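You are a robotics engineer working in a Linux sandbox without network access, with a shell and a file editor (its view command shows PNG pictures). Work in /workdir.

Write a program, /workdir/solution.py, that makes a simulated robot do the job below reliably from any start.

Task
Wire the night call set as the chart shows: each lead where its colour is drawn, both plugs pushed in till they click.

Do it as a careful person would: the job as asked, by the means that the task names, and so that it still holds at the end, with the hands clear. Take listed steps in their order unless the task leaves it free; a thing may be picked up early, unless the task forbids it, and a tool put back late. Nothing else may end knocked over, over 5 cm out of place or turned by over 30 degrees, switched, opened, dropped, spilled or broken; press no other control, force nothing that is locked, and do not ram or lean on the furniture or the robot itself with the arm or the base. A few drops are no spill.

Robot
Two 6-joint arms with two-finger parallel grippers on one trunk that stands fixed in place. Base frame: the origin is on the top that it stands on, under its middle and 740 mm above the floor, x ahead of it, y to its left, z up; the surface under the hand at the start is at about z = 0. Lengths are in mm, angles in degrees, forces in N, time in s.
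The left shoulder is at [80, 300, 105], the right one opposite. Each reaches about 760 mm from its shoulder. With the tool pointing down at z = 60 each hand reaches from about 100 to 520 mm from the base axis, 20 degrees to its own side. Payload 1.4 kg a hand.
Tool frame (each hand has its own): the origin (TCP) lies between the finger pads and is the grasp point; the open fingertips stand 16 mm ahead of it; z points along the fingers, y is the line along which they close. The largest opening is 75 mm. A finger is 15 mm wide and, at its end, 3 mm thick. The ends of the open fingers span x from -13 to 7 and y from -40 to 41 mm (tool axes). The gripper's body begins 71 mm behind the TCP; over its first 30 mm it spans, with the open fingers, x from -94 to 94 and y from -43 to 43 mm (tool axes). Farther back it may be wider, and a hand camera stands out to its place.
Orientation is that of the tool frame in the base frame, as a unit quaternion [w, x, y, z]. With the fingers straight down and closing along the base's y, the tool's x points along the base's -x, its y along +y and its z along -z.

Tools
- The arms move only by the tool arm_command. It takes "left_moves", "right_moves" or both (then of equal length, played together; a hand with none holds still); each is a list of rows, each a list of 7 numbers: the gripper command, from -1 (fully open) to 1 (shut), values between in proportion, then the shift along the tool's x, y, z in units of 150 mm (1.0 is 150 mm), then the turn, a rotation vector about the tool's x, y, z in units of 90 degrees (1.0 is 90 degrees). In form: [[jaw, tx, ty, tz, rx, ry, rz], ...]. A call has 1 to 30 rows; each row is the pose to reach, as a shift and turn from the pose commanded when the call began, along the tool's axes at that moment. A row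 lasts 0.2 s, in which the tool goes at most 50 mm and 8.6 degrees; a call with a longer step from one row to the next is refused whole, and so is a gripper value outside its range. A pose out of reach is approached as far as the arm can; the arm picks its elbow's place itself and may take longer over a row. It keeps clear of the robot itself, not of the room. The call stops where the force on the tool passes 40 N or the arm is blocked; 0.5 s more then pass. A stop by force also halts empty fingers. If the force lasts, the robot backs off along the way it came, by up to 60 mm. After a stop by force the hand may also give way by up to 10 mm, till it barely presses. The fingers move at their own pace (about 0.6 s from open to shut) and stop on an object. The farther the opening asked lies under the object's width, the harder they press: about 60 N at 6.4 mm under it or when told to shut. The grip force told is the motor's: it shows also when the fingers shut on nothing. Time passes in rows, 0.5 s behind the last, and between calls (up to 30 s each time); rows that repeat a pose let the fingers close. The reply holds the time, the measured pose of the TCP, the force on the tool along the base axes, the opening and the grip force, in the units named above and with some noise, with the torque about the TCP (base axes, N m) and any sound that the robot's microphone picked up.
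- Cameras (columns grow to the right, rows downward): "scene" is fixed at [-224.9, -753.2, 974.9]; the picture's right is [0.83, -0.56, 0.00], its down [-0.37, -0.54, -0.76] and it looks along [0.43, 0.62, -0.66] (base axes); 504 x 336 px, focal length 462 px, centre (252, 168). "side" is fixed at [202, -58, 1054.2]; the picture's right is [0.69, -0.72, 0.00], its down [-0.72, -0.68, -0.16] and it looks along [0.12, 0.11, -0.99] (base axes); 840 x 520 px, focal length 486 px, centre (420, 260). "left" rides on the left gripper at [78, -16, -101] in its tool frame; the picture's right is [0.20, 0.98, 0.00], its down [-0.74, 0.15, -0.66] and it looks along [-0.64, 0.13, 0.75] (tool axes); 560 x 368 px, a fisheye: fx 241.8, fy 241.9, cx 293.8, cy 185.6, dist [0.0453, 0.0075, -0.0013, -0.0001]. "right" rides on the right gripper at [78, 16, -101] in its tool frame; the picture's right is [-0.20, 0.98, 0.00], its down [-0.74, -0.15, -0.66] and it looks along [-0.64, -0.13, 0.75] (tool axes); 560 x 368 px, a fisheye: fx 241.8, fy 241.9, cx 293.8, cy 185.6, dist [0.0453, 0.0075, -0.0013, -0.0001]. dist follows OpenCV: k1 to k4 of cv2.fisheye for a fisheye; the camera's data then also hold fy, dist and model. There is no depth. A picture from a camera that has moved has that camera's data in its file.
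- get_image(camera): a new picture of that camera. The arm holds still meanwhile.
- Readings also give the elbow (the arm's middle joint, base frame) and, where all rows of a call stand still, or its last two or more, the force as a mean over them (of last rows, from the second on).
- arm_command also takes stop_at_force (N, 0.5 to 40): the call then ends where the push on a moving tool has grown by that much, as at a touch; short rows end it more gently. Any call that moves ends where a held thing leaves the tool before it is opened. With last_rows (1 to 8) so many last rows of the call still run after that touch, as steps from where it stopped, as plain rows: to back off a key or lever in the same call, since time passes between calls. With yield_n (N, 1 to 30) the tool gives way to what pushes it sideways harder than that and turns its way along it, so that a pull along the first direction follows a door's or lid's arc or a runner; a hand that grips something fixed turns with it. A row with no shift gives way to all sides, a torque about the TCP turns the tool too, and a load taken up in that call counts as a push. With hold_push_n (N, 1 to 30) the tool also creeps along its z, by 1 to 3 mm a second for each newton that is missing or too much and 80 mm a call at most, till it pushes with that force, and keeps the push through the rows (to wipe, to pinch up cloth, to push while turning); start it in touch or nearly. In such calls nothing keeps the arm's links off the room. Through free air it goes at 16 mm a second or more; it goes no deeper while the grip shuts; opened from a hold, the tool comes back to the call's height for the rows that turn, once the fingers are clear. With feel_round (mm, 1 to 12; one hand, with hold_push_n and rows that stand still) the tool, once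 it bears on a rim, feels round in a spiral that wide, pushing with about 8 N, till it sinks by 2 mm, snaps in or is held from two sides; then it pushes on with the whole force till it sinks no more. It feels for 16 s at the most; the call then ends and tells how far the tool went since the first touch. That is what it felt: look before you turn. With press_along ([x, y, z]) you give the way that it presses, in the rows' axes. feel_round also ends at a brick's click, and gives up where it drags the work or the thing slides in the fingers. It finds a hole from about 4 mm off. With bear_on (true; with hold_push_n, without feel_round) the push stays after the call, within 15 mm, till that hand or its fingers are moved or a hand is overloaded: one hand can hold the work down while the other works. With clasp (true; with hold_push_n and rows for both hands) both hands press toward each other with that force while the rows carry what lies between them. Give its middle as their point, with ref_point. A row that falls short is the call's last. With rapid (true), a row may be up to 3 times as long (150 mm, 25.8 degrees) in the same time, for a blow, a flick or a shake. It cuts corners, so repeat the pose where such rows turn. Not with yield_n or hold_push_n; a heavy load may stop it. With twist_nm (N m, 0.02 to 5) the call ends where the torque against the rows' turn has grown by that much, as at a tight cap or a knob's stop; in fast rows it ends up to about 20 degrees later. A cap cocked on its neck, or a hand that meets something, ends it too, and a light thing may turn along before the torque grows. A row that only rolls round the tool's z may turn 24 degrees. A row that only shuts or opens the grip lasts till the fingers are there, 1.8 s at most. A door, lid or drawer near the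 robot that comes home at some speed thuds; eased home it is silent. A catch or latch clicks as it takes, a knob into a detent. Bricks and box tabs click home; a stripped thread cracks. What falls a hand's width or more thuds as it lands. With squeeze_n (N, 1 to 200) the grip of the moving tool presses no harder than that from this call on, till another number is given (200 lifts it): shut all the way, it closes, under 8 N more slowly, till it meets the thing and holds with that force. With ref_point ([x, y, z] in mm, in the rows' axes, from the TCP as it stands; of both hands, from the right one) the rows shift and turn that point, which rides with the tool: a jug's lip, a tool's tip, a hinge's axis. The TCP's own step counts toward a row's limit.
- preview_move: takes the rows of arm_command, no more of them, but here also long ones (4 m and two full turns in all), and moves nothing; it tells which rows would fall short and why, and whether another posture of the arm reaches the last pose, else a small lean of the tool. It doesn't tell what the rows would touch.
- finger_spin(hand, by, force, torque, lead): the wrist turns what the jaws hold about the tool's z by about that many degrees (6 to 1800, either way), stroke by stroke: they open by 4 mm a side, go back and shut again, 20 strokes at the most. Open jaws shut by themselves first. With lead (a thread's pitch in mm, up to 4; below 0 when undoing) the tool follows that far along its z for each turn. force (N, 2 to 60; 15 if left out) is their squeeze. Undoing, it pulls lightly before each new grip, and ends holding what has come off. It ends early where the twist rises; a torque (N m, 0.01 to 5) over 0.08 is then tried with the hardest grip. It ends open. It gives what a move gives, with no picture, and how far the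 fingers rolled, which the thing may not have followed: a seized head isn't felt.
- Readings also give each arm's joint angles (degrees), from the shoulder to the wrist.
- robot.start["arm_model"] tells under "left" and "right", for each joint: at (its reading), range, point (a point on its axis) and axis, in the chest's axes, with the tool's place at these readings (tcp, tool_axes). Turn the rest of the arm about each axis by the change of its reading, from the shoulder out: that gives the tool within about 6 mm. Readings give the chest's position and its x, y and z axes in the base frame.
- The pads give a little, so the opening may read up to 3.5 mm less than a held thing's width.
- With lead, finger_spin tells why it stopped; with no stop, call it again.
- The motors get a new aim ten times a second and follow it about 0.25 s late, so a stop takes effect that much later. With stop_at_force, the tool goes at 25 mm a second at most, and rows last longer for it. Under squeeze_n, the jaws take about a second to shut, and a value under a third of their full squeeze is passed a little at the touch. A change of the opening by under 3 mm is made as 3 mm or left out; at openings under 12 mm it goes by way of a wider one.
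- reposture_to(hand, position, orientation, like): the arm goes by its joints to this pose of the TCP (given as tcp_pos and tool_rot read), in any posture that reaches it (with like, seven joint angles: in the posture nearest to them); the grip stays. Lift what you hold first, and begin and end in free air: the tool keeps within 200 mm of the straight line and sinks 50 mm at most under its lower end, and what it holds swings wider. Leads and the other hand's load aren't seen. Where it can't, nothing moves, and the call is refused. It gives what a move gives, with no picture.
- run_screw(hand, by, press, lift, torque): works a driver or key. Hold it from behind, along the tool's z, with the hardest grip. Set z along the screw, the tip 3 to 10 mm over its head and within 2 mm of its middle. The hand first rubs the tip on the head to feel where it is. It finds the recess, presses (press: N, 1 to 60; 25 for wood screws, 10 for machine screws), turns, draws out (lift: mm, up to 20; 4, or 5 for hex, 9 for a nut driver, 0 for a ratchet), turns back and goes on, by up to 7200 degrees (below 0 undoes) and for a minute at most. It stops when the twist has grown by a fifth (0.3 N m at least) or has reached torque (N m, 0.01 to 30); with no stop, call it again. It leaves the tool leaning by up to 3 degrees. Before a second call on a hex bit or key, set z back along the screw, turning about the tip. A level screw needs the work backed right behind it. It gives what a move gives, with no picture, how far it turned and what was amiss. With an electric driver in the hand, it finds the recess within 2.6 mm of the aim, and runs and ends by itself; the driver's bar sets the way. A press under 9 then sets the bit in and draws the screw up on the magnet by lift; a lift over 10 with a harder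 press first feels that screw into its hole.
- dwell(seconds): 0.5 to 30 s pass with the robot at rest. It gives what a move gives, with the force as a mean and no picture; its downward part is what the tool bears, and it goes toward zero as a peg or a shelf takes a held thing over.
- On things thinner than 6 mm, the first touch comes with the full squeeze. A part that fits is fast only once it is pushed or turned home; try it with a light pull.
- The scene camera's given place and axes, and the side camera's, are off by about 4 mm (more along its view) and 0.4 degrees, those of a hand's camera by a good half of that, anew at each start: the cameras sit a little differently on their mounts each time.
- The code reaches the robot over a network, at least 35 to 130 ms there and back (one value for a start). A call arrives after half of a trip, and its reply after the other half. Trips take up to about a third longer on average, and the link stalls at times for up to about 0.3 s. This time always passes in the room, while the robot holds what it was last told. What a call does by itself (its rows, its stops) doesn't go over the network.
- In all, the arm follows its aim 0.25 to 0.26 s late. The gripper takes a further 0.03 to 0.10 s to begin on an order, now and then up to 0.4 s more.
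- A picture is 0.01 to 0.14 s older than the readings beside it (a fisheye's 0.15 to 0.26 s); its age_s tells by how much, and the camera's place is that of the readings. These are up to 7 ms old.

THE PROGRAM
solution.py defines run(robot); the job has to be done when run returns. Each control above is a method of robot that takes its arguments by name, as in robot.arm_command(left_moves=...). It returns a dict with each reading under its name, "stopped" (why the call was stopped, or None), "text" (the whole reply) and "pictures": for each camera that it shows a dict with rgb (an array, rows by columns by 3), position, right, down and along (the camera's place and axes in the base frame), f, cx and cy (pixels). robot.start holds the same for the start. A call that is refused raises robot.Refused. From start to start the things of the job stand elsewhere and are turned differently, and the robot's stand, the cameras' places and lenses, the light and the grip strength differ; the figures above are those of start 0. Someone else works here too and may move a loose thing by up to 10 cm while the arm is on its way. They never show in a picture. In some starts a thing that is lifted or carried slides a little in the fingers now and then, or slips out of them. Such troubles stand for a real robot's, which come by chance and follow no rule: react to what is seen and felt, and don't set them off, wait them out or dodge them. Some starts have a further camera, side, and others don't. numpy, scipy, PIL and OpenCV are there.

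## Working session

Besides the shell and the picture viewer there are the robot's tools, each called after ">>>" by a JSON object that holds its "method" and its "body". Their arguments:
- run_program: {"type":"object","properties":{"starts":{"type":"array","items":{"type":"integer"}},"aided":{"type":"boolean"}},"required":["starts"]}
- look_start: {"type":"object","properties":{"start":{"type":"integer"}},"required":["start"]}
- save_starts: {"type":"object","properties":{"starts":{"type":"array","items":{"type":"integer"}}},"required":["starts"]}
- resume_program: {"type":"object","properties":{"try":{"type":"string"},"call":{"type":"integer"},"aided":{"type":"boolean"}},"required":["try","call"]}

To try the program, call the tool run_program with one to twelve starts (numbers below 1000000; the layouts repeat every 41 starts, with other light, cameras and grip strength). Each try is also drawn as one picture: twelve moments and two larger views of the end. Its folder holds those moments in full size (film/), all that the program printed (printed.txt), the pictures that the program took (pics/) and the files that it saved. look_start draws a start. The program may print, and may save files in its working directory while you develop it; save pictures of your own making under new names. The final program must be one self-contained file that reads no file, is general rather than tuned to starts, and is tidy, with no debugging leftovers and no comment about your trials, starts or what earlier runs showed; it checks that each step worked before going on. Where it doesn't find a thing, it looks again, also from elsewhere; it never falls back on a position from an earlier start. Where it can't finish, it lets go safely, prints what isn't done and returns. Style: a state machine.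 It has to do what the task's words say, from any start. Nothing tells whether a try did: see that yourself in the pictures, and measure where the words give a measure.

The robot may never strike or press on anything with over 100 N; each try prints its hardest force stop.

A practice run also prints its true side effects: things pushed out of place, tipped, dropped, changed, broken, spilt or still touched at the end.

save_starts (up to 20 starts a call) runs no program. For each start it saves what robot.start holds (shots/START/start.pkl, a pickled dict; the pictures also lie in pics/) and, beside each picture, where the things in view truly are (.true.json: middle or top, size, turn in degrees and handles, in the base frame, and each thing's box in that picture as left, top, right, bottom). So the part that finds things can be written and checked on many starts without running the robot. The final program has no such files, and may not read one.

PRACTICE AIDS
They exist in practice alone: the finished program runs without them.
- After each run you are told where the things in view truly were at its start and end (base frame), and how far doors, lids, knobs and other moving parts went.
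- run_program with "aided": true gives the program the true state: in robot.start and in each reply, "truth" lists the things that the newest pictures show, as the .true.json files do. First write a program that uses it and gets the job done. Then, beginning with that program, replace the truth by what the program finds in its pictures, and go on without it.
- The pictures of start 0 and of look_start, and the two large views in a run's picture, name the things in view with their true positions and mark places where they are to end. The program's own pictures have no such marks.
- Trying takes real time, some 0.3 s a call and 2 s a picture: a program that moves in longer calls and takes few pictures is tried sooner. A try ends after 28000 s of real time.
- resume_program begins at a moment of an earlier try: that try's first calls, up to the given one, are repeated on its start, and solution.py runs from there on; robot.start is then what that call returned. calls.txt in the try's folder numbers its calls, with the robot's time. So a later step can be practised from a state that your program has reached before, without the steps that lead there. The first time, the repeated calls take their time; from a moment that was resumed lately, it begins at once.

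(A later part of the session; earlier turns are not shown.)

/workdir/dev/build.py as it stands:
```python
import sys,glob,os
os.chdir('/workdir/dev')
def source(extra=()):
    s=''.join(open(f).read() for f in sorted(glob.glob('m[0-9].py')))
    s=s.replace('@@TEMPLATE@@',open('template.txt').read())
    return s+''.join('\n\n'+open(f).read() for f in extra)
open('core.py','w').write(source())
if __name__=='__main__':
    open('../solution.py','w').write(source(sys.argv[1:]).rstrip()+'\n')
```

```bash
cd /workdir/dev; ls; wc -l m*.py dbg.py build.py; cat m0.py m1.py
```

```text
Gleft.npy
Gright.npy
base.py
build.py
core.py
dbg.py
e1.py
e2.py
e3.py
e4.py
e5.py
e6.py
e7.py
e8.py
e9.py
ed.py
fing.py
geo.py
hc.py
kfit.py
kin.py
m0.py
m1.pkl
m1.py
m2.pkl
m2.py
m3.py
m4.py
m5.py
m6.py
masks.py
mktemplate.py
model1.py
model2.py
mosaic.npy
off.py
old
ortho.py
plugs1.py
pr.py
res.py
sfm.pkl
sfm.py
sh.py
t1.py
t10.py
t11.py
t12.py
t13.py
t14.py
t15.py
t16.py
t17.py
t18.py
t19.py
t2.py
t20.py
t21.py
t22.py
t23.py
t24.py
t25.py
t26.py
t27.py
t28.py
t29.py
t3.py
t30.py
t31.py
t32.py
t33.py
t34.py
t4.py
t5.py
t6.py
t7.py
t8.py
t9.py
table.py
te.py
template.txt
tl.py
tr.sh
view.py
   95 m0.py
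   50 m1.py
  290 m2.py
  348 m3.py
  189 m4.py
  278 m5.py
  401 m6.py
   14 masks.py
   17 mktemplate.py
   34 model1.py
   22 model2.py
   74 dbg.py
    9 build.py
 1821 total
"""Wire the night call set: five leads, ten plugs, as the chart shows."""
import base64
import copy
import zlib

import cv2
import numpy as np
from scipy.optimize import least_squares
from scipy.spatial.transform import Rotation

# Lengths are in mm, angles in degrees.  Poses are 4 x 4 matrices.  Unless a name says otherwise they are given in
# the set's frame: its origin is on the table under the middle of the row of sockets, x points into the sockets,
# y along the row to the left and z up.

HANDS = ("left", "right")
SOCKET_Y = np.array([315, 210, 118.5, 74.5, 30.5, -13.5, -105, -189, -231, -315])
SOCKET_Z = 42.2

# What is printed on the fronts of the units (names, labels and socket rings): 1 mm a cell, ink from 0 to 7.
PRINT_SHAPE = (49, 721)
PRINT_CORNER = (360, 79.3)
PRINT = """
@@TEMPLATE@@
"""


class Trouble(Exception):
    """A step didn't go as it should."""


# ---------------------------------------------------------------------------------------------------- geometry

def pose(rotation, position):
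    result = np.eye(4)
    result[:3, :3], result[:3, 3] = rotation, position
    return result


def inverse(frame):
    return pose(frame[:3, :3].T, -frame[:3, :3].T @ frame[:3, 3])


def apply(frame, points):
    return np.asarray(points, float) @ frame[:3, :3].T + frame[:3, 3]


def from_twist(twist):
    """The pose that is a shift (first three numbers) and a turn (last three)."""
    return pose(cv2.Rodrigues(np.radians(np.asarray(twist[3:6], float)))[0], twist[:3])


def to_twist(frame):
    return np.r_[frame[:3, 3], Rotation.from_matrix(frame[:3, :3]).as_rotvec(degrees=True)]


def nearest_rotation(matrix):
    u, _, v = np.linalg.svd(matrix)
    return u @ v


def shifted(frame, shift):
    return pose(frame[:3, :3], frame[:3, 3] + shift)


def between(first, last, share):
    turn = to_twist(inverse(first) @ last)[3:]
    return shifted(first @ from_twist(np.r_[0, 0, 0, turn * share]), (last - first)[:3, 3] * share)


def distance_of(first, last):
    return np.linalg.norm((last - first)[:3, 3])


def unit(vector):
    return vector / np.linalg.norm(vector, axis=-1, keepdims=True)


def grid(xs, ys, zs):
    return np.stack(np.meshgrid(xs, ys, zs, indexing="ij"), axis=-1).reshape(-1, 3).astype(float)


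def heading(yaw):
    return np.stack([np.cos(np.radians(yaw)), np.sin(np.radians(yaw)), 0.0 * yaw], axis=-1)


def wrapped(angle):
    return (angle + 180) % 360 - 180


def hand_pose(position, yaw, tilt):
    """Fingers down, leaning forward by tilt, with the hand's camera looking along yaw."""
    turn = Rotation.from_euler("ZY", [yaw, -tilt], degrees=True).as_matrix()
    return pose(turn @ np.diag([-1.0, 1.0, -1.0]), position)


# ---------------------------------------------------------------------------------------------------- the arms

class Chain:
    """The kinematics of one arm in the base frame, by the angles that its six motors read."""
    JOINTS = [0, 1, 3, 4, 5, 6]

    def __init__(self, start, hand):
        model = start["arm_model"][hand]
        chest = pose(np.array(start["chest axes"]).T, start["chest position"])
        self.home = np.array(model["at"])[self.JOINTS]
        self.limits = np.array(model["range"])[self.JOINTS]
        self.points = apply(chest, np.array(model["point"])[self.JOINTS])
        self.axes = unit(np.array(model["axis"])[self.JOINTS] @ chest[:3, :3].T)
        self.tool = chest @ pose(nearest_rotation(np.array(model["tool_axes"]).T), model["tcp"])

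    def forward(self, angles):
        """The tool's pose, and the joints' axes and a point on each."""
        frame, axes, points = np.eye(4), np.empty((6, 3)), np.empty((6, 3))
        for i, turn in enumerate(np.radians(angles - self.home)):
            axes[i], points[i] = frame[:3, :3] @ self.axes[i], apply(frame, self.points[i])
            rotation = cv2.Rodrigues(self.axes[i] * turn)[0]
            frame = frame @ pose(rotation, self.points[i] - rotation @ self.points[i])
        return frame @ self.tool, axes, points

    def tool_at(self, angles):
        return self.forward(angles)[0]

    def jacobian(self, angles, point=(0, 0, 0)):
        """How a point of the tool shifts and the tool turns for each degree of each joint."""
        frame, axes, points = self.forward(angles)
        return np.vstack([np.radians(np.cross(axes, apply(frame, point) - points)).T, axes.T])

    def solve(self, goal, seed):
        """The angles that give the pose, or None."""
        angles = np.array(seed, float)
        for _ in range(25):
            frame, axes, points = self.forward(angles)
            miss = np.r_[goal[:3, 3] - frame[:3, 3], np.degrees(cv2.Rodrigues(goal[:3, :3] @ frame[:3, :3].T)[0][:, 0])]
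            if np.abs(miss).max() < 0.01:
                return angles
            jacobian = np.vstack([np.radians(np.cross(axes, frame[:3, 3] - points)).T, axes.T])
            step = np.linalg.solve(jacobian.T @ jacobian + 1e-4 * np.eye(6), jacobian.T @ miss)
            angles += step * min(1.0, 25 / np.abs(step).max())
        return None

    def margin(self, angles):
        """How far the nearest joint is from its limit."""
        return min((angles - self.limits[:, 0]).min(), (self.limits[:, 1] - angles).min())
```

```bash
cd /workdir/dev; cat m3.py
```

```text
# ---------------------------------------------------------------------------------------------------- the plugs

class Kind:
    """A lead's colour (as shares of the table's red, green and blue) and the shape of its plugs.

    A plug's frame has its origin in the middle of the grip and its x along the pin.
    """
    half = 15

    def __init__(self, tint, radius, pin):
        self.tint, self.radius, self.pin, self.tip = np.array(tint), radius, pin, self.half + pin
        self.grip = self.rings((-self.half, radius - 0.3), (self.half, radius - 0.3))
        self.boot = self.rings((-self.half - 9, 2.8), (-self.half, 3.6))

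    @staticmethod
    def rings(*sections):
        angles = np.linspace(0, 2 * np.pi, 24, endpoint=False)
        return np.concatenate([np.c_[np.full(24, x), r * np.cos(angles), r * np.sin(angles)] for x, r in sections])


KINDS = {"black": Kind((0.24, 0.25, 0.30), 6.0, 9),
         "blue": Kind((0.29, 0.57, 1.42), 7.5, 30),
         "green": Kind((0.32, 0.82, 0.56), 6.2, 14),
         "red": Kind((1.09, 0.41, 0.46), 7.5, 30),
         "yellow": Kind((1.24, 1.26, 0.36), 6.2, 14)}
DIRECTIONS = np.stack([np.cos(np.arange(64) * np.pi / 32), np.sin(np.arange(64) * np.pi / 32)])


def plug_pose(position, yaw, pitch=0.0):
    return pose(Rotation.from_euler("ZY", [yaw, -pitch], degrees=True).as_matrix(), position)


def yaw_of(frame):
    return np.degrees(np.arctan2(frame[1, 0], frame[0, 0]))


def wood_colour(view):
    """The table's colour in this picture."""
    pixels = np.stack(np.indices(view.gray.shape)[::-1], axis=-1)[::4, ::4]
    spots = view.on_level(pixels, 0)
    near = np.linalg.norm(spots - view.camera[:3, 3], axis=-1) < 420
    table = near & (spots[..., 0] < -15) & (spots[..., 0] > -420) & (view.free[::4, ::4] > 0)
    return np.median(view.rgb[::4, ::4][table], axis=0)


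def colour_shares(view, wood):
    """For each colour, how much of each pixel it covers, from 0 (bare wood) to 1."""
    relative = cv2.GaussianBlur(view.rgb, (0, 0), 0.6) / wood.astype(np.float32)
    shares, misfits = {}, {}
    for colour, kind in KINDS.items():
        if colour != "black":
            basis = np.stack([kind.tint, np.ones(3)]).astype(np.float32)
            amounts = relative @ np.linalg.pinv(basis)
            total = np.maximum(amounts.sum(axis=2), 0.3)
            shares[colour] = np.clip(amounts[..., 0] / total, 0, 1)
            misfits[colour] = np.linalg.norm(relative - np.maximum(amounts, [0, -1]) @ basis, axis=2) / total
    least = np.min(list(misfits.values()), axis=0)
    for colour in shares:
        shares[colour] *= (misfits[colour] <= least) & (misfits[colour] < 0.25)
    brightest = (relative * np.float32([1, 0.9, 0.65])).max(axis=2)
    around = cv2.blur(cv2.morphologyEx(relative[..., 0], cv2.MORPH_CLOSE, np.ones((31, 31), np.uint8)), (15, 15))
    around = np.clip(around, 0.6, 1.3)
    shares["black"] = np.clip((0.75 * around - brightest) / (0.75 * around - 0.27), 0, 1)
    for colour in ("blue", "green", "red"):
        shares[colour] *= np.clip((brightest - 0.22) / 0.15, 0, 1)
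        shares["black"] *= np.clip(2 - 3 * shares[colour], 0, 1)
    coloured = (np.max([shares[colour] for colour in misfits], axis=0) > 0.7).astype(np.uint8)
    shaded = cv2.dilate(cv2.erode(coloured, np.ones((5, 5))), cv2.getStructuringElement(cv2.MORPH_ELLIPSE, (23, 23))) > 0
    shares["black"] = np.where(shaded, np.clip((shares["black"] - 0.65) / 0.3, 0, 1), shares["black"])
    return shares


def outside(view, frame, rings, pixels, camera=None):
    """How far the pixels lie outside the outline of a convex part of a plug."""
    return (pixels @ DIRECTIONS - (view.pixels(apply(frame, rings), camera) @ DIRECTIONS).max(axis=0)).max(axis=1)


def coverage(view, kind, frame, pixels, camera=None, softness=0.7):
    distance = np.minimum(outside(view, frame, kind.grip, pixels, camera), outside(view, frame, kind.boot, pixels, camera))
    return 1 / (1 + np.exp(np.clip(distance / softness, -30, 30)))


def pixels_around(view, kind, frame, usable, margin, camera=None):
    """The usable pixels on and near a plug's outline, but for those where its cord leaves."""
    outline = view.pixels(apply(frame, np.r_[kind.grip, kind.boot]), camera)
    low = np.maximum(outline.min(axis=0) - margin, 0).astype(int)
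    high = np.maximum(outline.max(axis=0) + margin + 1, 0).astype(int)
    pixels = np.argwhere(usable[low[1]:high[1], low[0]:high[0]] > 0)[:, ::-1] + low
    cord = kind.rings((-kind.half - 11, 5), (-kind.half - 25, 9))
    near = np.minimum(outside(view, frame, kind.grip, pixels, camera), outside(view, frame, kind.boot, pixels, camera)) < margin
    return pixels[near & (outside(view, frame, cord, pixels, camera) > 0)]


class Sighting:
    """A plug that lies on the table, as one picture shows it."""

    def __init__(self, colour, frame, fit=1.0, merit=1.0):
        self.colour, self.frame, self.fit, self.merit = colour, frame, fit, merit
        self.kind, self.position, self.yaw = KINDS[colour], frame[:3, 3], yaw_of(frame)
        self.course = None


def distinct(sightings):
    """The best sighting of each plug, the best of all first."""
    kept = []
    for sighting in sorted(sightings, key=lambda sighting: -sighting.merit):
        if not any(other.colour == sighting.colour and np.linalg.norm(other.position - sighting.position) < 14 for other in kept):
            kept.append(sighting)
    return kept


def others(colour):
    return [other for other in KINDS if other != colour]


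class Tabletop:
    """What one picture shows of the table."""

    def __init__(self, view):
        self.view, self.wood = view, wood_colour(view)
        self.shares = colour_shares(view, self.wood)

    def share(self, colours):
        return np.max([self.shares[colour] for colour in colours], axis=0)

    def see(self, points, slack=0):
        """How far off each point is seen (infinitely if it is hidden), and how much of each colour shows within slack pixels."""
        view, shape = self.view, points.shape[:-1]
        pixels = view.pixels(points.reshape(-1, shape[-1], 3))
        visible = view.sample(view.free, pixels).reshape(shape) > 0.9
        amounts = {colour: view.sample(cv2.dilate(share * view.free, np.ones((2 * slack + 1,) * 2)), pixels).reshape(shape)
                   for colour, share in self.shares.items()}
        return np.where(visible, np.linalg.norm(points - view.camera[:3, 3], axis=-1), np.inf), amounts

    def at(self, points, colours):
        """How much of a lead of these colours shows at each point."""
        return self.view.sample(self.share(colours) * self.view.free, self.view.pixels(points))

    def cord_behind(self, colour, frame):
        """How plainly a cord leaves a plug's rear end, from 0 to 1."""
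        turns, lengths = np.radians(np.arange(-40, 41, 4))[:, None], np.arange(3, 19, 2.0)
        points = np.broadcast_arrays(-KINDS[colour].half - 8 - lengths * np.cos(turns), lengths * np.sin(turns), -1.0)
        return min(1.0, 1.5 * self.at(apply(frame, np.stack(points, axis=-1)), [colour]).mean(axis=1).max())

    def fit_plug(self, colour, position, yaw):
        """Fit a plug that lies on the table to the pixels of its colour.  Other leads may lie across it."""
        view, kind = self.view, KINDS[colour]
        usable = view.free * (cv2.dilate(self.share(others(colour)) * (self.shares[colour] < 0.5), np.ones((3, 3))) < 0.6)
        distance = np.linalg.norm(position - view.camera[:3, 3])
        values = np.r_[position[:2], yaw]

        def frame(values):
            return plug_pose([values[0], values[1], kind.radius], values[2])

        for margin, softness in ((5, 1.0), (2.5, 0.5)):
            pixels = pixels_around(view, kind, frame(values), usable, max(3, margin * view.focal[0] / distance))
            if len(pixels) < 40:
                return None
            pixels = pixels[::1 + len(pixels) // 900]
            seen = self.shares[colour][pixels[:, 1], pixels[:, 0]]
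            start = values
            values = start + least_squares(lambda step: coverage(view, kind, frame(start + step), pixels, None, softness) - seen,
                                           np.zeros(3), loss="soft_l1", f_scale=0.4, x_scale=[1, 1, 4], xtol=0.01, max_nfev=10).x
        drawn = coverage(view, kind, frame(values), pixels, None, 0.5)
        fit = 1 - ((drawn - seen) ** 2).sum() / max((drawn ** 2).sum(), 1)
        outline = view.pixels(apply(frame(values), np.r_[kind.grip, kind.boot]))[None]
        if fit < 0.65 or view.sample(view.free, outline).mean() < 0.93 or view.sample(usable, outline).mean() < 0.35:
            return None
        return Sighting(colour, frame(values), fit, fit + 0.2 * self.cord_behind(colour, frame(values)) - distance / 2000)

    def plugs(self, colours, near=None, within=None):
        """The plugs of these colours that lie on the table, or on it within some distance of a point."""
        view, found = self.view, []
        spots = view.on_level(np.stack(np.indices(view.gray.shape)[::-1], axis=-1), 6.5)
        distances = np.linalg.norm(spots - view.camera[:3, 3], axis=-1)
        table = (view.free > 0) & (spots[..., 0] < -8) & (distances < 420)
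        if near is not None:
            table &= np.linalg.norm(spots - near, axis=-1) < within
        for colour in colours:
            covered = ((self.shares[colour] > 0.5) & table).astype(np.uint8)
            thickness = (cv2.distanceTransform(covered, cv2.DIST_L2, 5) - 0.3) * distances / view.focal[0]
            count, labels = cv2.connectedComponents((thickness > 0.62 * KINDS[colour].radius).astype(np.uint8))
            for label in range(1, count):
                core = spots[labels == label]
                if len(core) < 4 or thickness[labels == label].max() > 14:
                    continue
                middle = core.mean(axis=0)
                axis = np.linalg.svd((core - middle)[:, :2], full_matrices=False)[2][0]
                yaw = np.degrees(np.arctan2(axis[1], axis[0]))
                found += [self.fit_plug(colour, middle + 1.5 * heading(turn), turn) for turn in (yaw, yaw + 180)]
        return distinct([sighting for sighting in found if sighting])

    def covers(self, plug):
        """Whether leads fill the place of a plug here, as they do if it still lies there, half hidden."""
        return self.at(apply(plug.frame, grid(np.arange(-12, 13, 3), [-3, 0, 3], [2]))[None], KINDS).mean() > 0.7


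class Scene:
    """What several pictures show of the table, with a plan of its leads (1 mm a cell) from the nearest picture of each place."""
    GROUND = grid(np.arange(-420, 0), np.arange(-480, 480), [2.5]).reshape(420, 960, 3)

    def __init__(self):
        self.tabletops = []
        self.nearest = np.full(self.GROUND.shape[:2], np.inf)
        self.plan = {colour: np.full(self.nearest.shape, 0.1, np.float32) for colour in KINDS}

    def add(self, tabletop):
        self.tabletops.append(tabletop)
        distances, amounts = tabletop.see(self.GROUND)
        for colour, amount in amounts.items():
            self.plan[colour] = np.where(distances < self.nearest, np.clip(2.5 * amount - 0.75, 0, 1), self.plan[colour])
        self.nearest = np.minimum(self.nearest, distances)

    def wood(self, hand):
        return np.median([tabletop.wood for tabletop in self.tabletops if tabletop.view.hand == hand], axis=0)

    def read(self, plan, points):
        return View.sample(plan, (points - self.GROUND[0, 0])[..., 1::-1].reshape(len(points), -1, 2)).reshape(points.shape[:-1])

    def cords(self, points, colours):
        """Whether a lead of these colours shows uppermost at each point of the table (0 to 1)."""
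        return np.max([self.read(self.plan[colour], points) for colour in colours], axis=0)

    def occupied(self, points):
        """For each colour, whether its lead is at each point in space (0 to 1): all near pictures have to agree."""
        distances, amounts = zip(*(tabletop.see(points, slack=1) for tabletop in self.tabletops))
        near = np.array(distances) <= np.clip(np.sort(distances, axis=0)[:2][-1], 400, 520)
        return {colour: np.clip(3 * np.where(near, [seen[colour] for seen in amounts], 1).min(axis=0) - 1, 0, 1) * near.any(axis=0)
                for colour in KINDS}

    def trace(self, plug, places):
        """The points at evenly spaced places along a plug and its cord: the smoothest way on its colour or under other leads."""
        foreign = np.max([self.plan[colour] for colour in others(plug.colour)], axis=0)
        likely = cv2.GaussianBlur(np.maximum(self.plan[plug.colour], 0.4 * foreign), (0, 0), 1.0)
        paths = apply(plug.frame, grid(-places[places <= 24], [0], [0]))[None]
        yaws, scores, stride = np.array([plug.yaw]), np.zeros(1), (places[1] - places[0]) * np.arange(1, 5)[:, None] / 4
        while paths.shape[1] < len(places):
            parents, turns, _ = grid(np.arange(len(yaws)), np.arange(-32, 33, 4), [0]).astype(int).T
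            yaws = yaws[parents] + turns
            steps = paths[parents, -1:] - heading(yaws)[:, None] * stride
            scores = scores[parents] + self.read(likely, steps).mean(axis=1) - (turns / 50) ** 2
            order = np.argsort(-scores)
            _, first = np.unique(np.c_[steps[order, -1] // 1.5, yaws[order] // 8], axis=0, return_index=True)
            kept = order[np.sort(first)[:200]]
            paths, yaws, scores = np.concatenate([paths[parents], steps[:, -1:]], axis=1)[kept], yaws[kept], scores[kept]
        return paths[0]

    def in_socket(self, socket, colour):
        """Whether a plug of this colour sticks in a socket; None if no picture shows the place."""
        points, misses = grid(np.arange(-29, -18), [SOCKET_Y[socket]], [SOCKET_Z + 2])[None], []
        for tabletop in self.tabletops:
            if tabletop.see(points)[0].max() < 480:
                seen = np.median(View.sample(tabletop.view.rgb, tabletop.view.pixels(points))[0], axis=0)
                miss = np.log((seen + 1) / tabletop.wood / KINDS[colour].tint)
                misses.append(np.linalg.norm(miss - 0.5 * miss.mean()))
        return bool(min(misses) < 0.45) if misses else None


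class Course:
    """How a plug's cord runs, and maps of what lies around it: of other leads, low and high, and of its own.

    A place is given by how far it lies behind the plug's middle, along the cord, and how far beside that.
    """
    KNOTS, BEHIND, BESIDE = np.arange(-56, 201, 8), np.arange(-46, 191, 2), np.arange(-17, 18)
    HEIGHTS = [2, 6, 10, 14, 19, 25, 31, 37, 43, 49, 55, 62]

    def __init__(self, scene, plug):
        self.points = scene.trace(plug, self.KNOTS)
        section = grid([0], self.BESIDE, self.HEIGHTS).reshape(len(self.BESIDE), -1, 3)
        points = np.array([apply(self.frame(behind, 0), section) for behind in self.BEHIND])
        occupied, line = scene.occupied(points), points[:, np.abs(self.BESIDE) < 2, 0]
        foreign = np.max([occupied[colour] for colour in others(plug.colour)], axis=0)
        self.low, self.high = foreign[..., :4].max(axis=2), foreign[..., 4:].max(axis=2)
        self.own = occupied[plug.colour][..., :2].max(axis=2)
        uppermost = {colour: scene.cords(line, [colour]).mean(axis=1) for colour in KINDS}
        self.shown = self.BEHIND[uppermost[plug.colour] > 0.5]
        self.under = {}
        for colour in others(plug.colour):
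            hidden = uppermost[colour] > np.maximum(uppermost[plug.colour], 0.3)
            crossed = occupied[colour][:, np.abs(self.BESIDE) < 3].max(axis=(1, 2)) > 0.5
            crossed &= np.convolve(hidden, np.ones(31), "same") > 0
            self.under[colour] = self.BEHIND[(hidden | crossed) & (self.BEHIND < self.shown.max(initial=24))]

    def frame(self, behind, height=2.0):
        """The pose at a place of the cord, with x toward the plug."""
        ahead, here, back = np.transpose([np.interp(np.add(behind, [-8, 0, 8]), self.KNOTS, part) for part in self.points.T[:2]])
        return plug_pose([*here, height], np.degrees(np.arctan2(*(ahead - back)[::-1])))


def rim_scores(view, held, radius, angles, colour, offsets):
    """How plainly a picture shows a held grip's rim (at these angles from its top), with its middle at each of the offsets."""
    outward = np.c_[0 * angles, np.sin(np.radians(angles)), np.cos(np.radians(angles))]
    unlike = cv2.GaussianBlur(np.linalg.norm(view.rgb - colour, axis=2).astype(np.float32), (0, 0), 0.5)
    inner, outer = (view.sample(unlike, view.pixels(apply(held, offsets[:, None] + (radius + side) * outward), view.mount))
                    for side in (-0.55, 0.55))
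    edge = (outer - inner) / (0.35 * inner + 25)
    return (edge / (1 + np.abs(edge) / 2)).mean(axis=1)


def fit_held(view, colour, held, wood):
    """A held plug's pose from the rims at both ends of its grip, given how far forward its tip is; None if they aren't seen."""
    kind = KINDS[colour]
    rear_end = apply(held, grid([-kind.half], np.arange(-5, 5.1, 0.5), np.arange(-9, 9.1, 0.5)))
    seen = view.sample(view.rgb, view.pixels(rear_end[None], view.mount))[0]
    likeness = -seen.sum(axis=1) if colour == "black" else seen / wood @ (kind.tint - kind.tint.mean())
    lit = np.median(seen[likeness >= np.percentile(likeness, 70)], axis=0)
    ys, zs = np.zeros(1) if colour == "black" else np.arange(-1, 1.1, 0.25), np.arange(-12, 12.1, 0.25)
    offsets, shape = grid([0], ys, zs), (len(ys), len(zs))
    rear = rim_scores(view, held, kind.radius - 0.1, np.arange(0, 360, 10), lit, offsets - [kind.half, 0, 0])
    front = rim_scores(view, held, kind.radius - 0.7, np.arange(-40, 41, 8), lit if colour == "black" else lit / 2,
                       offsets + [kind.half, 0, 0])
    rear, front = np.broadcast_arrays(rear.reshape(shape)[:, :, None], front.reshape(shape)[:, None, :])
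    y, z_rear, z_front = np.meshgrid(ys, zs, zs, indexing="ij")
    z, pitch = (z_rear + z_front) / 2, np.degrees(np.arctan((z_front - z_rear) / (2 * kind.half)))
    scores = rear + 0.5 * front - 0.02 * (y ** 2 + (z / 4) ** 2 + (pitch / 9) ** 2)
    best = np.unravel_index(scores.argmax(), scores.shape)
    return held @ plug_pose([0, y[best], z[best]], 0, pitch[best]) if rear[best] > 0.15 and front[best] > 0.3 else None


# ---------------------------------------------------------------------------------------------------- the chart

INKS = {"black": (0.2, 0.2, 0.2), "blue": (0.25, 0.45, 0.85), "green": (0.25, 0.65, 0.35), "red": (0.9, 0.27, 0.25),
        "yellow": (0.97, 0.8, 0.2)}


def wiring_on_chart(view):
    """The colour for each socket, from left to right, or None.

    The leads are drawn hanging from the row of sockets, so a level line just under that row crosses ten strokes.
    """
    plane = np.stack(np.broadcast_arrays(200.0, np.arange(420, -420, -1.0), np.arange(420, 80, -1.0)[:, None]), axis=-1)
    pixels = view.pixels(plane)
    picture = cv2.blur(view.sample(view.rgb * view.free[..., None], pixels), (1, 7))
    paper = cv2.blur(cv2.morphologyEx(picture, cv2.MORPH_CLOSE, np.ones((1, 17))), (5, 5))
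    white = paper.min(axis=2) > 0.7 * np.percentile(paper.min(axis=2), 95)
    ink = (1 - picture / np.maximum(paper, 1)) * cv2.erode(white.astype(np.uint8), np.ones((3, 15)))[..., None]
    darkening = unit(1 - np.array(list(INKS.values())))
    readings = []
    for row in ink:
        inked = np.flatnonzero(row.max(axis=1) > 0.35)
        strokes = [run for run in np.split(inked, np.flatnonzero(np.diff(inked) > 1) + 1) if len(run) > 1]
        colours = tuple(list(INKS)[(darkening @ row[stroke].sum(axis=0)).argmax()] for stroke in strokes)
        if sorted(colours) == sorted(2 * list(INKS)):
            readings.append(colours)
    best = max(readings, key=readings.count, default=None)
    return best if readings.count(best) >= max(10, 0.8 * len(readings)) else None
```

```bash
cd /workdir/dev; cat m4.py m5.py
```

```text
# ---------------------------------------------------------------------------------------------------- moving

class Rig:
    """Moves the arms in the set's frame and takes their pictures.

    The joints are soft and stick: a joint that turns trails its aim by its friction, around a sag that depends on
    the posture and is learnt from the readings.  A push bends each joint by its torque, and the links by a little
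    more that the motors don't read.  All this is added to the aim.
    """
    FRICTION = np.array([0.3, 0.6, 0.75, 0.5, 0.45, 0.35])
    STIFFNESS = np.array([80.0, 80, 80, 10, 10, 10])
    FLEX = np.array([0.0018, 0.0018, 0.0018, 0, 0, 0])

    def __init__(self, robot):
        self.robot, self.reading = robot, robot.start
        self.chains = {hand: Chain(robot.start, hand) for hand in HANDS}
        self.calibration = Calibration(robot.start, self.chains)
        self.angles = {hand: self.chains[hand].home.copy() for hand in HANDS}
        self.aim = {hand: self.chains[hand].home.copy() for hand in HANDS}
        self.sag = {hand: np.zeros(6) for hand in HANDS}
        self.jaw = {hand: 75.0 for hand in HANDS}
        self.clicked = False

    def take(self, reading):
        self.reading = reading
        self.clicked |= any(line.startswith("heard") and ("snap" in line or "click" in line)
                            for line in reading["text"].splitlines())
        for hand, chain in self.chains.items():
            w, x, y, z = reading[hand + "_tool_rot"]
            tool = pose(Rotation.from_quat([x, y, z, w]).as_matrix(), reading[hand + "_tcp_pos"])
            joints = np.array(reading[hand + "_joint angles"])[Chain.JOINTS]
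            solved = chain.solve(tool, joints)
            self.angles[hand] = joints if solved is None else solved

    def tool(self, hand):
        return self.calibration.tool(hand, self.angles[hand])

    def shoulder(self, hand):
        return apply(inverse(self.calibration.set_pose()), self.chains[hand].points[0])

    def opening(self, hand):
        return self.reading[hand + "_grip_width"]

    def reach(self, hand, goal, spare=5):
        """The readings at a pose, or None if a joint would come within spare degrees of its limit."""
        chain = self.chains[hand]
        in_base = self.calibration.set_pose() @ goal
        swing = np.degrees(np.arctan2(*(in_base[:2, 3] - chain.points[0, :2])[::-1]))
        roll = np.clip(wrapped(yaw_of(in_base) + 180 - swing), -110, 110)
        seed = np.array([swing * chain.axes[0, 2], 15, 110, 35, 90, roll * chain.axes[5, 2]])
        angles = self.calibration.angles_for(hand, goal, seed)
        return angles if angles is not None and chain.margin(angles) > spare else None

    def rest_aim(self, hand):
        """Make the arm's aim the pose that it reads, so that it presses on nothing and its aim is known."""
        self.aim[hand] = self.angles[hand]
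        try:
            self.take(self.robot.reposture_to(hand=hand, position=self.reading[hand + "_tcp_pos"],
                                              orientation=self.reading[hand + "_tool_rot"],
                                              like=self.reading[hand + "_joint angles"]))
        except self.robot.Refused:
            pass

    def rows(self, hand, aims):
        """Rows through the aims, with more of them where a step would be too long."""
        chain, kept, previous = self.chains[hand], [], self.aim[hand]
        for aim in aims:
            aim = np.clip(aim, chain.limits[:, 0] + 0.2, chain.limits[:, 1] - 0.2)
            step = to_twist(inverse(chain.tool_at(previous)) @ chain.tool_at(aim))
            count = int(max(np.linalg.norm(step[:3]) / 46, np.linalg.norm(step[3:]) / 7.8)) + 1
            kept += list(np.linspace(previous, aim, count + 1)[1:])
            previous = aim
        return kept

    def send(self, aims, rest=0):
        """Play the joint aims (a list for each hand), with rest rows at the end."""
        aims = {hand: self.rows(hand, path) for hand, path in aims.items()}
        count = max(len(path) for path in aims.values()) + rest
        for first in range(0, count, 30):
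            moves, last = {}, {}
            for hand, path in aims.items():
                part = (path + [path[-1]] * count)[first:min(first + 30, count)]
                origin = inverse(self.chains[hand].tool_at(self.aim[hand]))
                steps = [to_twist(origin @ self.chains[hand].tool_at(angles)) / [150, 150, 150, 90, 90, 90] for angles in part]
                moves[hand + "_moves"] = [[1 - 2 * self.jaw[hand] / 75, *map(float, step)] for step in steps]
                last[hand] = part[-1]
            try:
                self.take(self.robot.arm_command(**moves))
            except self.robot.Refused as refusal:
                raise Trouble(refusal)
            stop = self.reading["stopped"]
            if stop:
                for hand in aims:
                    self.rest_aim(hand)
                raise Trouble(stop)
            self.aim.update(last)

    def plan(self, hand, goals, pace):
        """The readings along straight lines through the goals, at about pace mm a row."""
        angles, here, path = self.angles[hand], self.tool(hand), []
        for goal in goals:
            rows = int(max(distance_of(here, goal) / pace, np.linalg.norm(to_twist(inverse(here) @ goal)[3:]) / 6.5)) + 1
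            shares = np.arange(1, rows + 1) / rows
            for share in np.r_[shares[:-1], 1 - 0.3 / rows, 1] if goal is goals[-1] else shares:
                angles = self.calibration.angles_for(hand, between(here, goal, share), angles)
                if angles is None or self.chains[hand].margin(angles) < -8:
                    raise Trouble("the way is out of reach")
                path.append(angles)
            here = goal
        return path

    def angles_at(self, hand, goal):
        return self.plan(hand, [goal], 1000)[-1]

    def aims_along(self, hand, path):
        """The aims that make the joints follow a path, and the way that each joint turns last."""
        way, previous, aims = np.zeros(6), self.angles[hand], []
        lead = np.clip(self.aim[hand] - self.angles[hand] - self.sag[hand], -self.FRICTION, self.FRICTION)
        for angles in path:
            turning = np.abs(angles - previous) > 0.1
            way = np.where(turning, np.sign(angles - previous), way)
            previous = np.where(turning, angles, previous)
            lead = np.where(turning, 0.8 * way * self.FRICTION, lead)
            aims.append(angles + self.sag[hand] + lead)
        return aims, way

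    def move(self, goals, pace=45, rest=0, touching=False):
        """Move each hand along straight lines through its goals, and check that it gets there."""
        plans = {hand: self.aims_along(hand, self.plan(hand, poses, pace)) for hand, poses in goals.items()}
        self.send({hand: aims for hand, (aims, _) in plans.items()}, rest)
        for hand, (_, way) in plans.items():
            if distance_of(self.tool(hand), goals[hand][-1]) > 25:
                self.rest_aim(hand)
                raise Trouble("the %s hand is held back" % hand)
            if not touching:
                lead = self.aim[hand] - self.angles[hand] - self.sag[hand]
                friction = np.where(way != 0, 0.8 * way * self.FRICTION, np.clip(lead, -self.FRICTION, self.FRICTION))
                self.sag[hand] = np.clip(self.sag[hand] + 0.5 * np.clip(lead - friction, -0.6, 0.6), -2.5, 2.5)

    def haul(self, hand, goals, pace=30):
        """Move in short stretches, so that a cord that snags is noticed before it pulls hard."""
        for first, last in zip([self.tool(hand)] + goals, goals):
            for share in np.linspace(0, 1, 1 + int(np.ceil((distance_of(first, last) - 1) / 90)))[1:]:
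                self.move({hand: [between(first, last, share)]}, pace, touching=last[2, 3] < 50)

    def settle(self, hand, start, goal, trim):
        """Go from start to the nearby goal so that every joint arrives from one side, which ends repeatably."""
        first, last = (self.angles_at(hand, place) + self.sag[hand] + trim for place in (start, goal))
        way = np.where(last - first < -0.15, -1, 1)
        lead = way * self.FRICTION
        self.send({hand: [first - lead, first - lead - 0.5 * way, first, first + lead]
                   + [first + (last - first) * share + lead for share in (0.4, 0.7, 0.9, 1)]})

    def torques(self, hand, angles, point, force):
        """The joints' torques while a point of the tool pushes along x."""
        levers = np.degrees(self.chains[hand].jacobian(angles + self.calibration.error(hand), point)[:3]) / 1000
        return levers.T @ self.calibration.set_pose()[:3, 0] * force

    def pushing(self, hand, goal, point, force):
        """The aim that keeps the tool at goal while a point of it pushes along x."""
        angles = self.angles_at(hand, goal)
        return angles + self.sag[hand] + np.degrees(self.torques(hand, angles, point, force) * (1 / self.STIFFNESS + self.FLEX))

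    def strongest(self, hand, point):
        """The push along x, by a point of the tool, at which a joint gives way nearly as far as the arm allows."""
        return 24 / np.abs(np.degrees(self.torques(hand, self.angles[hand], point, 1) / self.STIFFNESS)).max()

    def bent_tool(self, hand, point, force):
        """Where the tool is while a point of it pushes along x."""
        angles = self.angles[hand]
        return self.calibration.tool(hand, angles - np.degrees(self.torques(hand, angles, point, force) * self.FLEX))

    def set_jaw(self, hand, opening):
        """Open or shut the fingers.  A stop halts them, so they are then told once more."""
        self.jaw[hand] = opening
        try:
            self.send({hand: [self.aim[hand]]}, rest=1)
        except Trouble:
            self.send({hand: [self.aim[hand]]}, rest=1)

    def look(self, hand, search=False, learn=True):
        """A picture with its pose.  Without learn it leaves the calibration alone, as for an arm that is bent by a push."""
        picture = self.robot.get_image(camera=hand)["pictures"][hand]
        angles = self.chains[hand].solve(camera_pose(picture) @ inverse(self.calibration.nominal[hand]), self.angles[hand])
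        view = View(picture, hand, self.angles[hand] if angles is None else angles, self.opening(hand))
        (self.calibration if learn else copy.deepcopy(self.calibration)).locate(view, search)
        return view


# ---------------------------------------------------------------------------------------------------- planning

TILT = 34
CARRY_HEIGHT = 130
CORNER = np.array([6.0, 0, 16])
CAMERA_CASE = grid((62, 96), (-34, 0, 34), (-118, -84))
# Sections of a finger (tool axes): z, the x of its front and back edges, and its thickness.
FINGER_SECTIONS = np.array([[16, -6, 6, 3], [-10, -25, 7, 8], [-35, -43, 7, 24], [-52, -65, 7, 25], [-62, -94, 7, 25]])


def fingers_at(point, yaw, tilt=TILT):
    """The hand's pose that has the lowest corner of its fingers at a point."""
    tool = hand_pose(point, yaw, tilt)
    return shifted(tool, -tool[:3, :3] @ CORNER)


def grip_of(frame, height=0.0, turned=False):
    """The hand's pose for gripping a plug or cord on the table from behind or, turned, from its front."""
    return fingers_at([*apply(frame, [6 if turned else -6, 0, 0])[:2], height], yaw_of(frame) + 180 * turned)


def usual_hold(kind):
    """A plug's pose in the hand that has gripped it as planned."""
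    plug = plug_pose([0, 0, kind.radius], 0)
    return inverse(grip_of(plug)) @ plug


def plug_facing(socket, kind, roll, offset, turn=(0, 0, 0)):
    """The pose of a plug, rolled about its pin, that has its tip at an offset from a socket's mouth, turned about that mouth."""
    mouth = from_twist([0, SOCKET_Y[socket], SOCKET_Z, *turn]) @ from_twist([0, 0, 0, roll, 0, 0])
    return mouth @ plug_pose(np.add([-kind.tip, 0, 0], offset), 0)


def raised(tool, height):
    return shifted(tool, [0, 0, max(0, height - tool[2, 3])])


def lifted_off(tool):
    """The pose in which the open fingers have left what they gripped."""
    return tool @ pose(np.eye(3), [-13, 0, -34])


def bearing(tool):
    """The yaw along which a hand's camera looks."""
    return np.degrees(np.arctan2(-tool[0, 1], tool[1, 1]))


def hand_fits(tool, opening, filled):
    """Whether the hand can come down to this pose past the units and the plugs in the filled sockets."""
    sections = np.linspace(FINGER_SECTIONS[:-1], FINGER_SECTIONS[1:], 5).reshape(-1, 4)
    finger = np.concatenate([grid(np.linspace(front, back, 4), [opening / 2, opening / 2 + thickness], [z])
                             for z, front, back, thickness in sections])
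    x, y, z = apply(tool, np.r_[finger, finger * [1, -1, 1], BODY, CAMERA_CASE]).T
    top = np.select([x > 14, x > -1.5, x > -14], [100, 86, 17], -10) * (np.abs(y) < 375)
    for socket in filled:
        top = np.maximum(top, np.select([x > -33, x > -50], [52, 45]) * (np.abs(y - SOCKET_Y[socket]) < 10))
    return not np.any((top > 0) & (z < top))


class Errand:
    """One plug's way.

    A hand grips the plug, or its cord some length behind it.  Where other leads lie over them, the fingers come down
    behind those and run up along the cord, which shoves them ahead, and the plug is drawn out from under them.  The
    hand takes the plug to a socket, or lays it down so that the gripped part comes to a spot.
    """

    def __init__(self, plug, hand, behind=0, turned=False):
        self.plug, self.kind, self.hand, self.behind, self.turned = plug, plug.kind, hand, behind, turned
        self.radius = 2.0 if behind else plug.kind.radius
        self.opening = 2 * self.radius + (16 if behind else 12)
        self.run_up = self.setbacks = 0
        self.socket = self.roll = self.spot = self.origin = None
        self.roundabout = False

    def frame(self, back=0):
        """The pose of the part to grip, or of the cord some length back from it."""
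        return self.plug.course.frame(self.behind + back) if self.behind + back else self.plug.frame

    def landing(self):
        """The pose that the fingers come down at."""
        return self.frame(self.run_up)

    def landing_opening(self):
        return self.opening if self.run_up < 24 else 15

    def tool(self, height, frame=None):
        return grip_of(self.frame() if frame is None else frame, height, self.turned)

    def in_the_way(self):
        """How much the fingers would meet on their way, in square mm of cord that they land on."""
        course, beside = self.plug.course, np.abs(Course.BESIDE)
        back = (Course.BEHIND[:, None] - self.behind) * (-1 if self.turned else 1)
        under = (back >= self.run_up - 7) & (back <= self.run_up + 13)
        passed = (back >= -7) & (back < self.run_up - 7) & (beside < self.opening / 2 + 3)
        fingers = under * np.interp(beside - self.landing_opening() / 2, [1, 5], [1, 0])
        stray = course.own * (beside > np.where(Course.BEHIND[:, None] < 20, self.kind.radius + 4, 7))
        return 2 * float((fingers * np.maximum(course.low, 0.3 * course.high * (beside < 5))
                          + 0.03 * passed * course.low + 0.5 * (fingers + passed) * stray).sum())

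    def pull(self):
        """How far the plug has to be drawn back to come out from under other leads."""
        course = self.plug.course
        crossed = Course.BEHIND[np.maximum(course.low, course.high)[:, np.abs(Course.BESIDE) < 5].max(axis=1) > 0.6]
        crossed = crossed[(crossed > -self.kind.tip - 2) & (crossed < self.behind + self.run_up + 12)]
        return 0 if self.turned or len(crossed) < 2 else crossed.max() + self.kind.tip + 10


class Planner:
    """Chooses what to do next with the plugs that lie on the table.

    A lead is wired from the plug that leads the way, so that its legs don't cross, and before the leads that would
    come to lie on it.  Tried holds the places where something was done before: these are shunned.
    """

    def __init__(self, rig, wiring, filled, scene, plugs, tried):
        self.rig, self.wiring, self.filled, self.scene, self.plugs, self.tried = rig, wiring, filled, scene, plugs, tried

    def sockets(self, colour, filled):
        return [socket for socket, wanted in enumerate(self.wiring) if wanted == colour and (socket in self.filled) == filled]

    def tries(self, colour, places, within):
        return sum(np.linalg.norm((places - place)[..., :2], axis=-1) < within for other, place in self.tried if other == colour)

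    def can_grip(self, hand, tool, spare=8):
        return hand_fits(tool, 28, self.filled) and all(self.rig.reach(hand, raised(tool, z), spare) is not None
                                                        for z in (0, CARRY_HEIGHT))

    def roll_at(self, hand, socket, held=None):
        """How the hand is rolled at a socket, or None if it can't serve it.

        Leaning toward its own side, a hand reaches farther across and shares the push among its wrist's joints.
        """
        kind = KINDS[self.wiring[socket]]
        for roll in np.array([38, 30, 20, 10]) * (-1 if hand == "left" else 1):
            home = plug_facing(socket, kind, roll, [kind.pin, 0, 0]) @ inverse(usual_hold(kind) if held is None else held)
            if (hand_fits(home, 2 * kind.radius + 12, self.filled) and self.rig.reach(hand, home, 26) is not None
                    and self.rig.reach(hand, raised(home, CARRY_HEIGHT), 12) is not None):
                return roll
        return None

    def in_loop(self, colour, position):
        """Whether a place lies between a wired lead and the units."""
        ys = SOCKET_Y[self.sockets(colour, True)]
        return (len(ys) == 2 and ys.min() - 40 < position[1] < ys.max() + 40
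                and self.scene.cords(position - grid(np.arange(-15, 200), [0], [0]), [colour]).max() > 0.5)

    def threading(self, errand):
        """What speaks against lifting a lead that runs under others behind the fingers, which threads it through them."""
        cost, landing = 0, errand.behind + errand.run_up
        for colour, places in errand.plug.course.under.items():
            nearest = places[places > landing - 2].min(initial=1000) - landing
            if nearest < 250 and self.in_loop(colour, errand.landing()[:3, 3]):
                return 50
            cost = max(cost, np.interp(nearest, [80, 150], [25 if self.sockets(colour, False) else 10, 0]))
        return cost

    def best_run_up(self, errand):
        """Give the errand the run-up that does least harm, and tell what that costs."""
        costs = {}
        for errand.run_up in [0] if errand.behind or errand.turned else range(0, 129, 8):
            cost = (errand.in_the_way() + self.threading(errand) + errand.run_up / 10
                    + 20 * self.tries(errand.plug.colour, errand.landing()[:3, 3], 12))
            if not costs or cost < min(costs.values()) and self.can_grip(errand.hand, errand.tool(0, errand.landing()), 4):
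                costs[errand.run_up] = cost
        errand.run_up = min(costs, key=costs.get)
        return costs[errand.run_up] + 5 * self.tries(errand.plug.colour, errand.frame()[:3, 3], 40)

    def encloses(self, plug, other):
        """Whether another lead's plug lies beside this plug's cord, where that cord would sweep it along."""
        behind, beside, _ = apply(inverse(plug.frame), other.position)
        return other.colour != plug.colour and -190 < behind < -45 and abs(beside) < 36

    def leading(self, plug):
        """Whether a plug lies nearer to its sockets than the lead's other one."""
        middle = SOCKET_Y[self.sockets(plug.colour, False)].mean()
        return plug is min((other for other in self.plugs if other.colour == plug.colour),
                           key=lambda other: abs(other.position[1] - middle))

    def lead_cost(self, colour):
        """What speaks against wiring this lead next: the plugs that it would sweep along, or that its loop would close in."""
        if self.sockets(colour, True):
            return -25
        ys, cost = SOCKET_Y[self.sockets(colour, False)], 0
        half = np.ptp(ys) / 2
        for other in [plug for plug in self.plugs if plug.colour != colour]:
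            x, y, _ = other.position
            inside = x + np.sqrt(205 ** 2 - half ** 2) * (1 - ((y - ys.mean()) / (half + 25)) ** 2)
            cost += np.interp(inside, [-20, 80], [0, 4]) * (1 + self.leading(other))
            cost += 8 * any(plug.colour == colour and self.encloses(plug, other) for plug in self.plugs)
        return cost

    def socket_cost(self, plug, socket):
        """What speaks against this socket: crossing the lead's other leg, and keeping the hand from plugs that lie before it."""
        y, cost = SOCKET_Y[socket], 0
        for other in [other for other in self.plugs if other is not plug]:
            cost += (4 * np.interp(abs(other.position[1] - y), [25, 50], [1, 0]) * np.interp(other.position[0], [-110, -70], [0, 1])
                     * (3 if other.colour == plug.colour else 1))
            if other.colour == plug.colour:
                side = np.sign(plug.position[1] - other.position[1])
                cost += 5 * (side != np.sign(y - SOCKET_Y[self.sockets(plug.colour, False)].mean()))
                cost += 7 * (side != np.sign(y - other.position[1]))
        return cost

    def free_spot(self, errand):
        """A clear place to lay the plug down in, best of all one from where a hand can easily take it to a socket."""
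        plug, radius = errand.plug, errand.kind.radius
        places = grid(np.arange(-244, -99, 12), np.arange(-408, 409, 12), [radius])
        around = grid(np.arange(-36, 40, 3), np.arange(-27, 28, 3), [3 - radius])
        costs = self.scene.cords(places[:, None] + around, others(plug.colour)) @ np.exp(-(around[:, :2] ** 2).sum(axis=1) / 30 ** 2)
        costs += np.linalg.norm(places - plug.position, axis=1) / 100 + 10 * self.tries(plug.colour, places, 45)
        for other in self.plugs:
            costs += 50 * (np.linalg.norm(places - other.position, axis=1) < 45)
        for socket in self.sockets(plug.colour, True):
            costs += np.maximum(np.linalg.norm(places - [errand.behind - 40, SOCKET_Y[socket], 0], axis=1) - 290 + errand.behind, 0)
        order = np.argsort(costs)
        order = order[np.sort(np.unique(places[order] // 48, axis=0, return_index=True)[1])]
        takers = [hand for hand in HANDS if any(self.roll_at(hand, socket) for socket in self.sockets(plug.colour, False))]
        spots = []
        for yaw in np.sign(plug.yaw) * np.array([0, 35, 60, 80]) if errand.turned else [0]:
            for cost, place in zip(costs[order], places[order]):
                lying = plug_pose(place, yaw)
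                sprung = shifted(lying, 45 * unit(plug.position - place + 1e-6) * [0, 1, 0])
                spot = shifted(lying, -errand.behind * heading(yaw))
                if cost < 50 and self.can_grip(errand.hand, errand.tool(0, spot)):
                    able = [hand for hand in HANDS if self.can_grip(hand, grip_of(lying))]
                    handy = any(hand in takers and self.can_grip(hand, grip_of(sprung)) for hand in able)
                    spots += [(cost + abs(yaw) / 8 + 25 * (not handy), spot)] * bool(able)
                    if handy:
                        break
        return min(spots, key=lambda spot: spot[0])[1] if spots else None

    def ways(self, plug):
        """The errands that bring a plug on, each with its cost.  The spot of one without a socket is still to be found."""
        found = []
        for hand in HANDS:
            taking = Errand(plug, hand)
            taking.roundabout = any(other is not plug and other.colour == plug.colour and self.threading(Errand(other, hand)) == 50
                                    for other in self.plugs)
            if self.can_grip(hand, taking.tool(0)):
                cost = self.best_run_up(taking) + 3 * (not self.can_grip(hand, taking.tool(0), 22))
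                found.append((cost + 16, taking))
                for socket in self.sockets(plug.colour, False):
                    errand = copy.copy(taking)
                    errand.socket, errand.roll = socket, self.roll_at(hand, socket)
                    if errand.roll:
                        across = abs(SOCKET_Y[socket] - self.rig.shoulder(hand)[1])
                        found.append((cost + self.socket_cost(plug, socket) + across / 200, errand))
        if not any(cost < 30 for cost, _ in found):
            for behind in [0, *np.intersect1d(plug.course.shown, np.arange(34, 150, 8))]:
                for errand in [Errand(plug, hand, behind, turned) for hand in HANDS for turned in (False, True)]:
                    if (behind or errand.turned) and self.can_grip(errand.hand, errand.tool(0)):
                        found.append((28 + behind / 8 + 4 * errand.turned + self.best_run_up(errand), errand))
        return [(cost + self.lead_cost(plug.colour), errand) for cost, errand in found]

    def reseating(self):
        """The errand for a plug that sticks in its socket without having clicked, if there is one."""
        for socket, colour in enumerate(self.wiring):
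            lying = sum(plug.colour == colour for plug in self.plugs)
            if socket not in self.filled and lying < len(self.sockets(colour, False)) and self.scene.in_socket(socket, colour):
                for hand in sorted(HANDS, key=lambda hand: abs(SOCKET_Y[socket] - self.rig.shoulder(hand)[1])):
                    roll = self.roll_at(hand, socket)
                    if roll:
                        frame = plug_facing(socket, KINDS[colour], roll, [0.7 * KINDS[colour].pin, 0, 0])
                        errand = Errand(Sighting(colour, frame), hand)
                        errand.socket, errand.roll = socket, roll
                        return errand
        return None

    def choose(self):
        for _, errand in sorted((way for plug in self.plugs for way in self.ways(plug)), key=lambda way: way[0])[:12]:
            if errand.socket is None:
                errand.spot = self.free_spot(errand)
            if errand.socket is not None or errand.spot is not None:
                return errand
        return None
```

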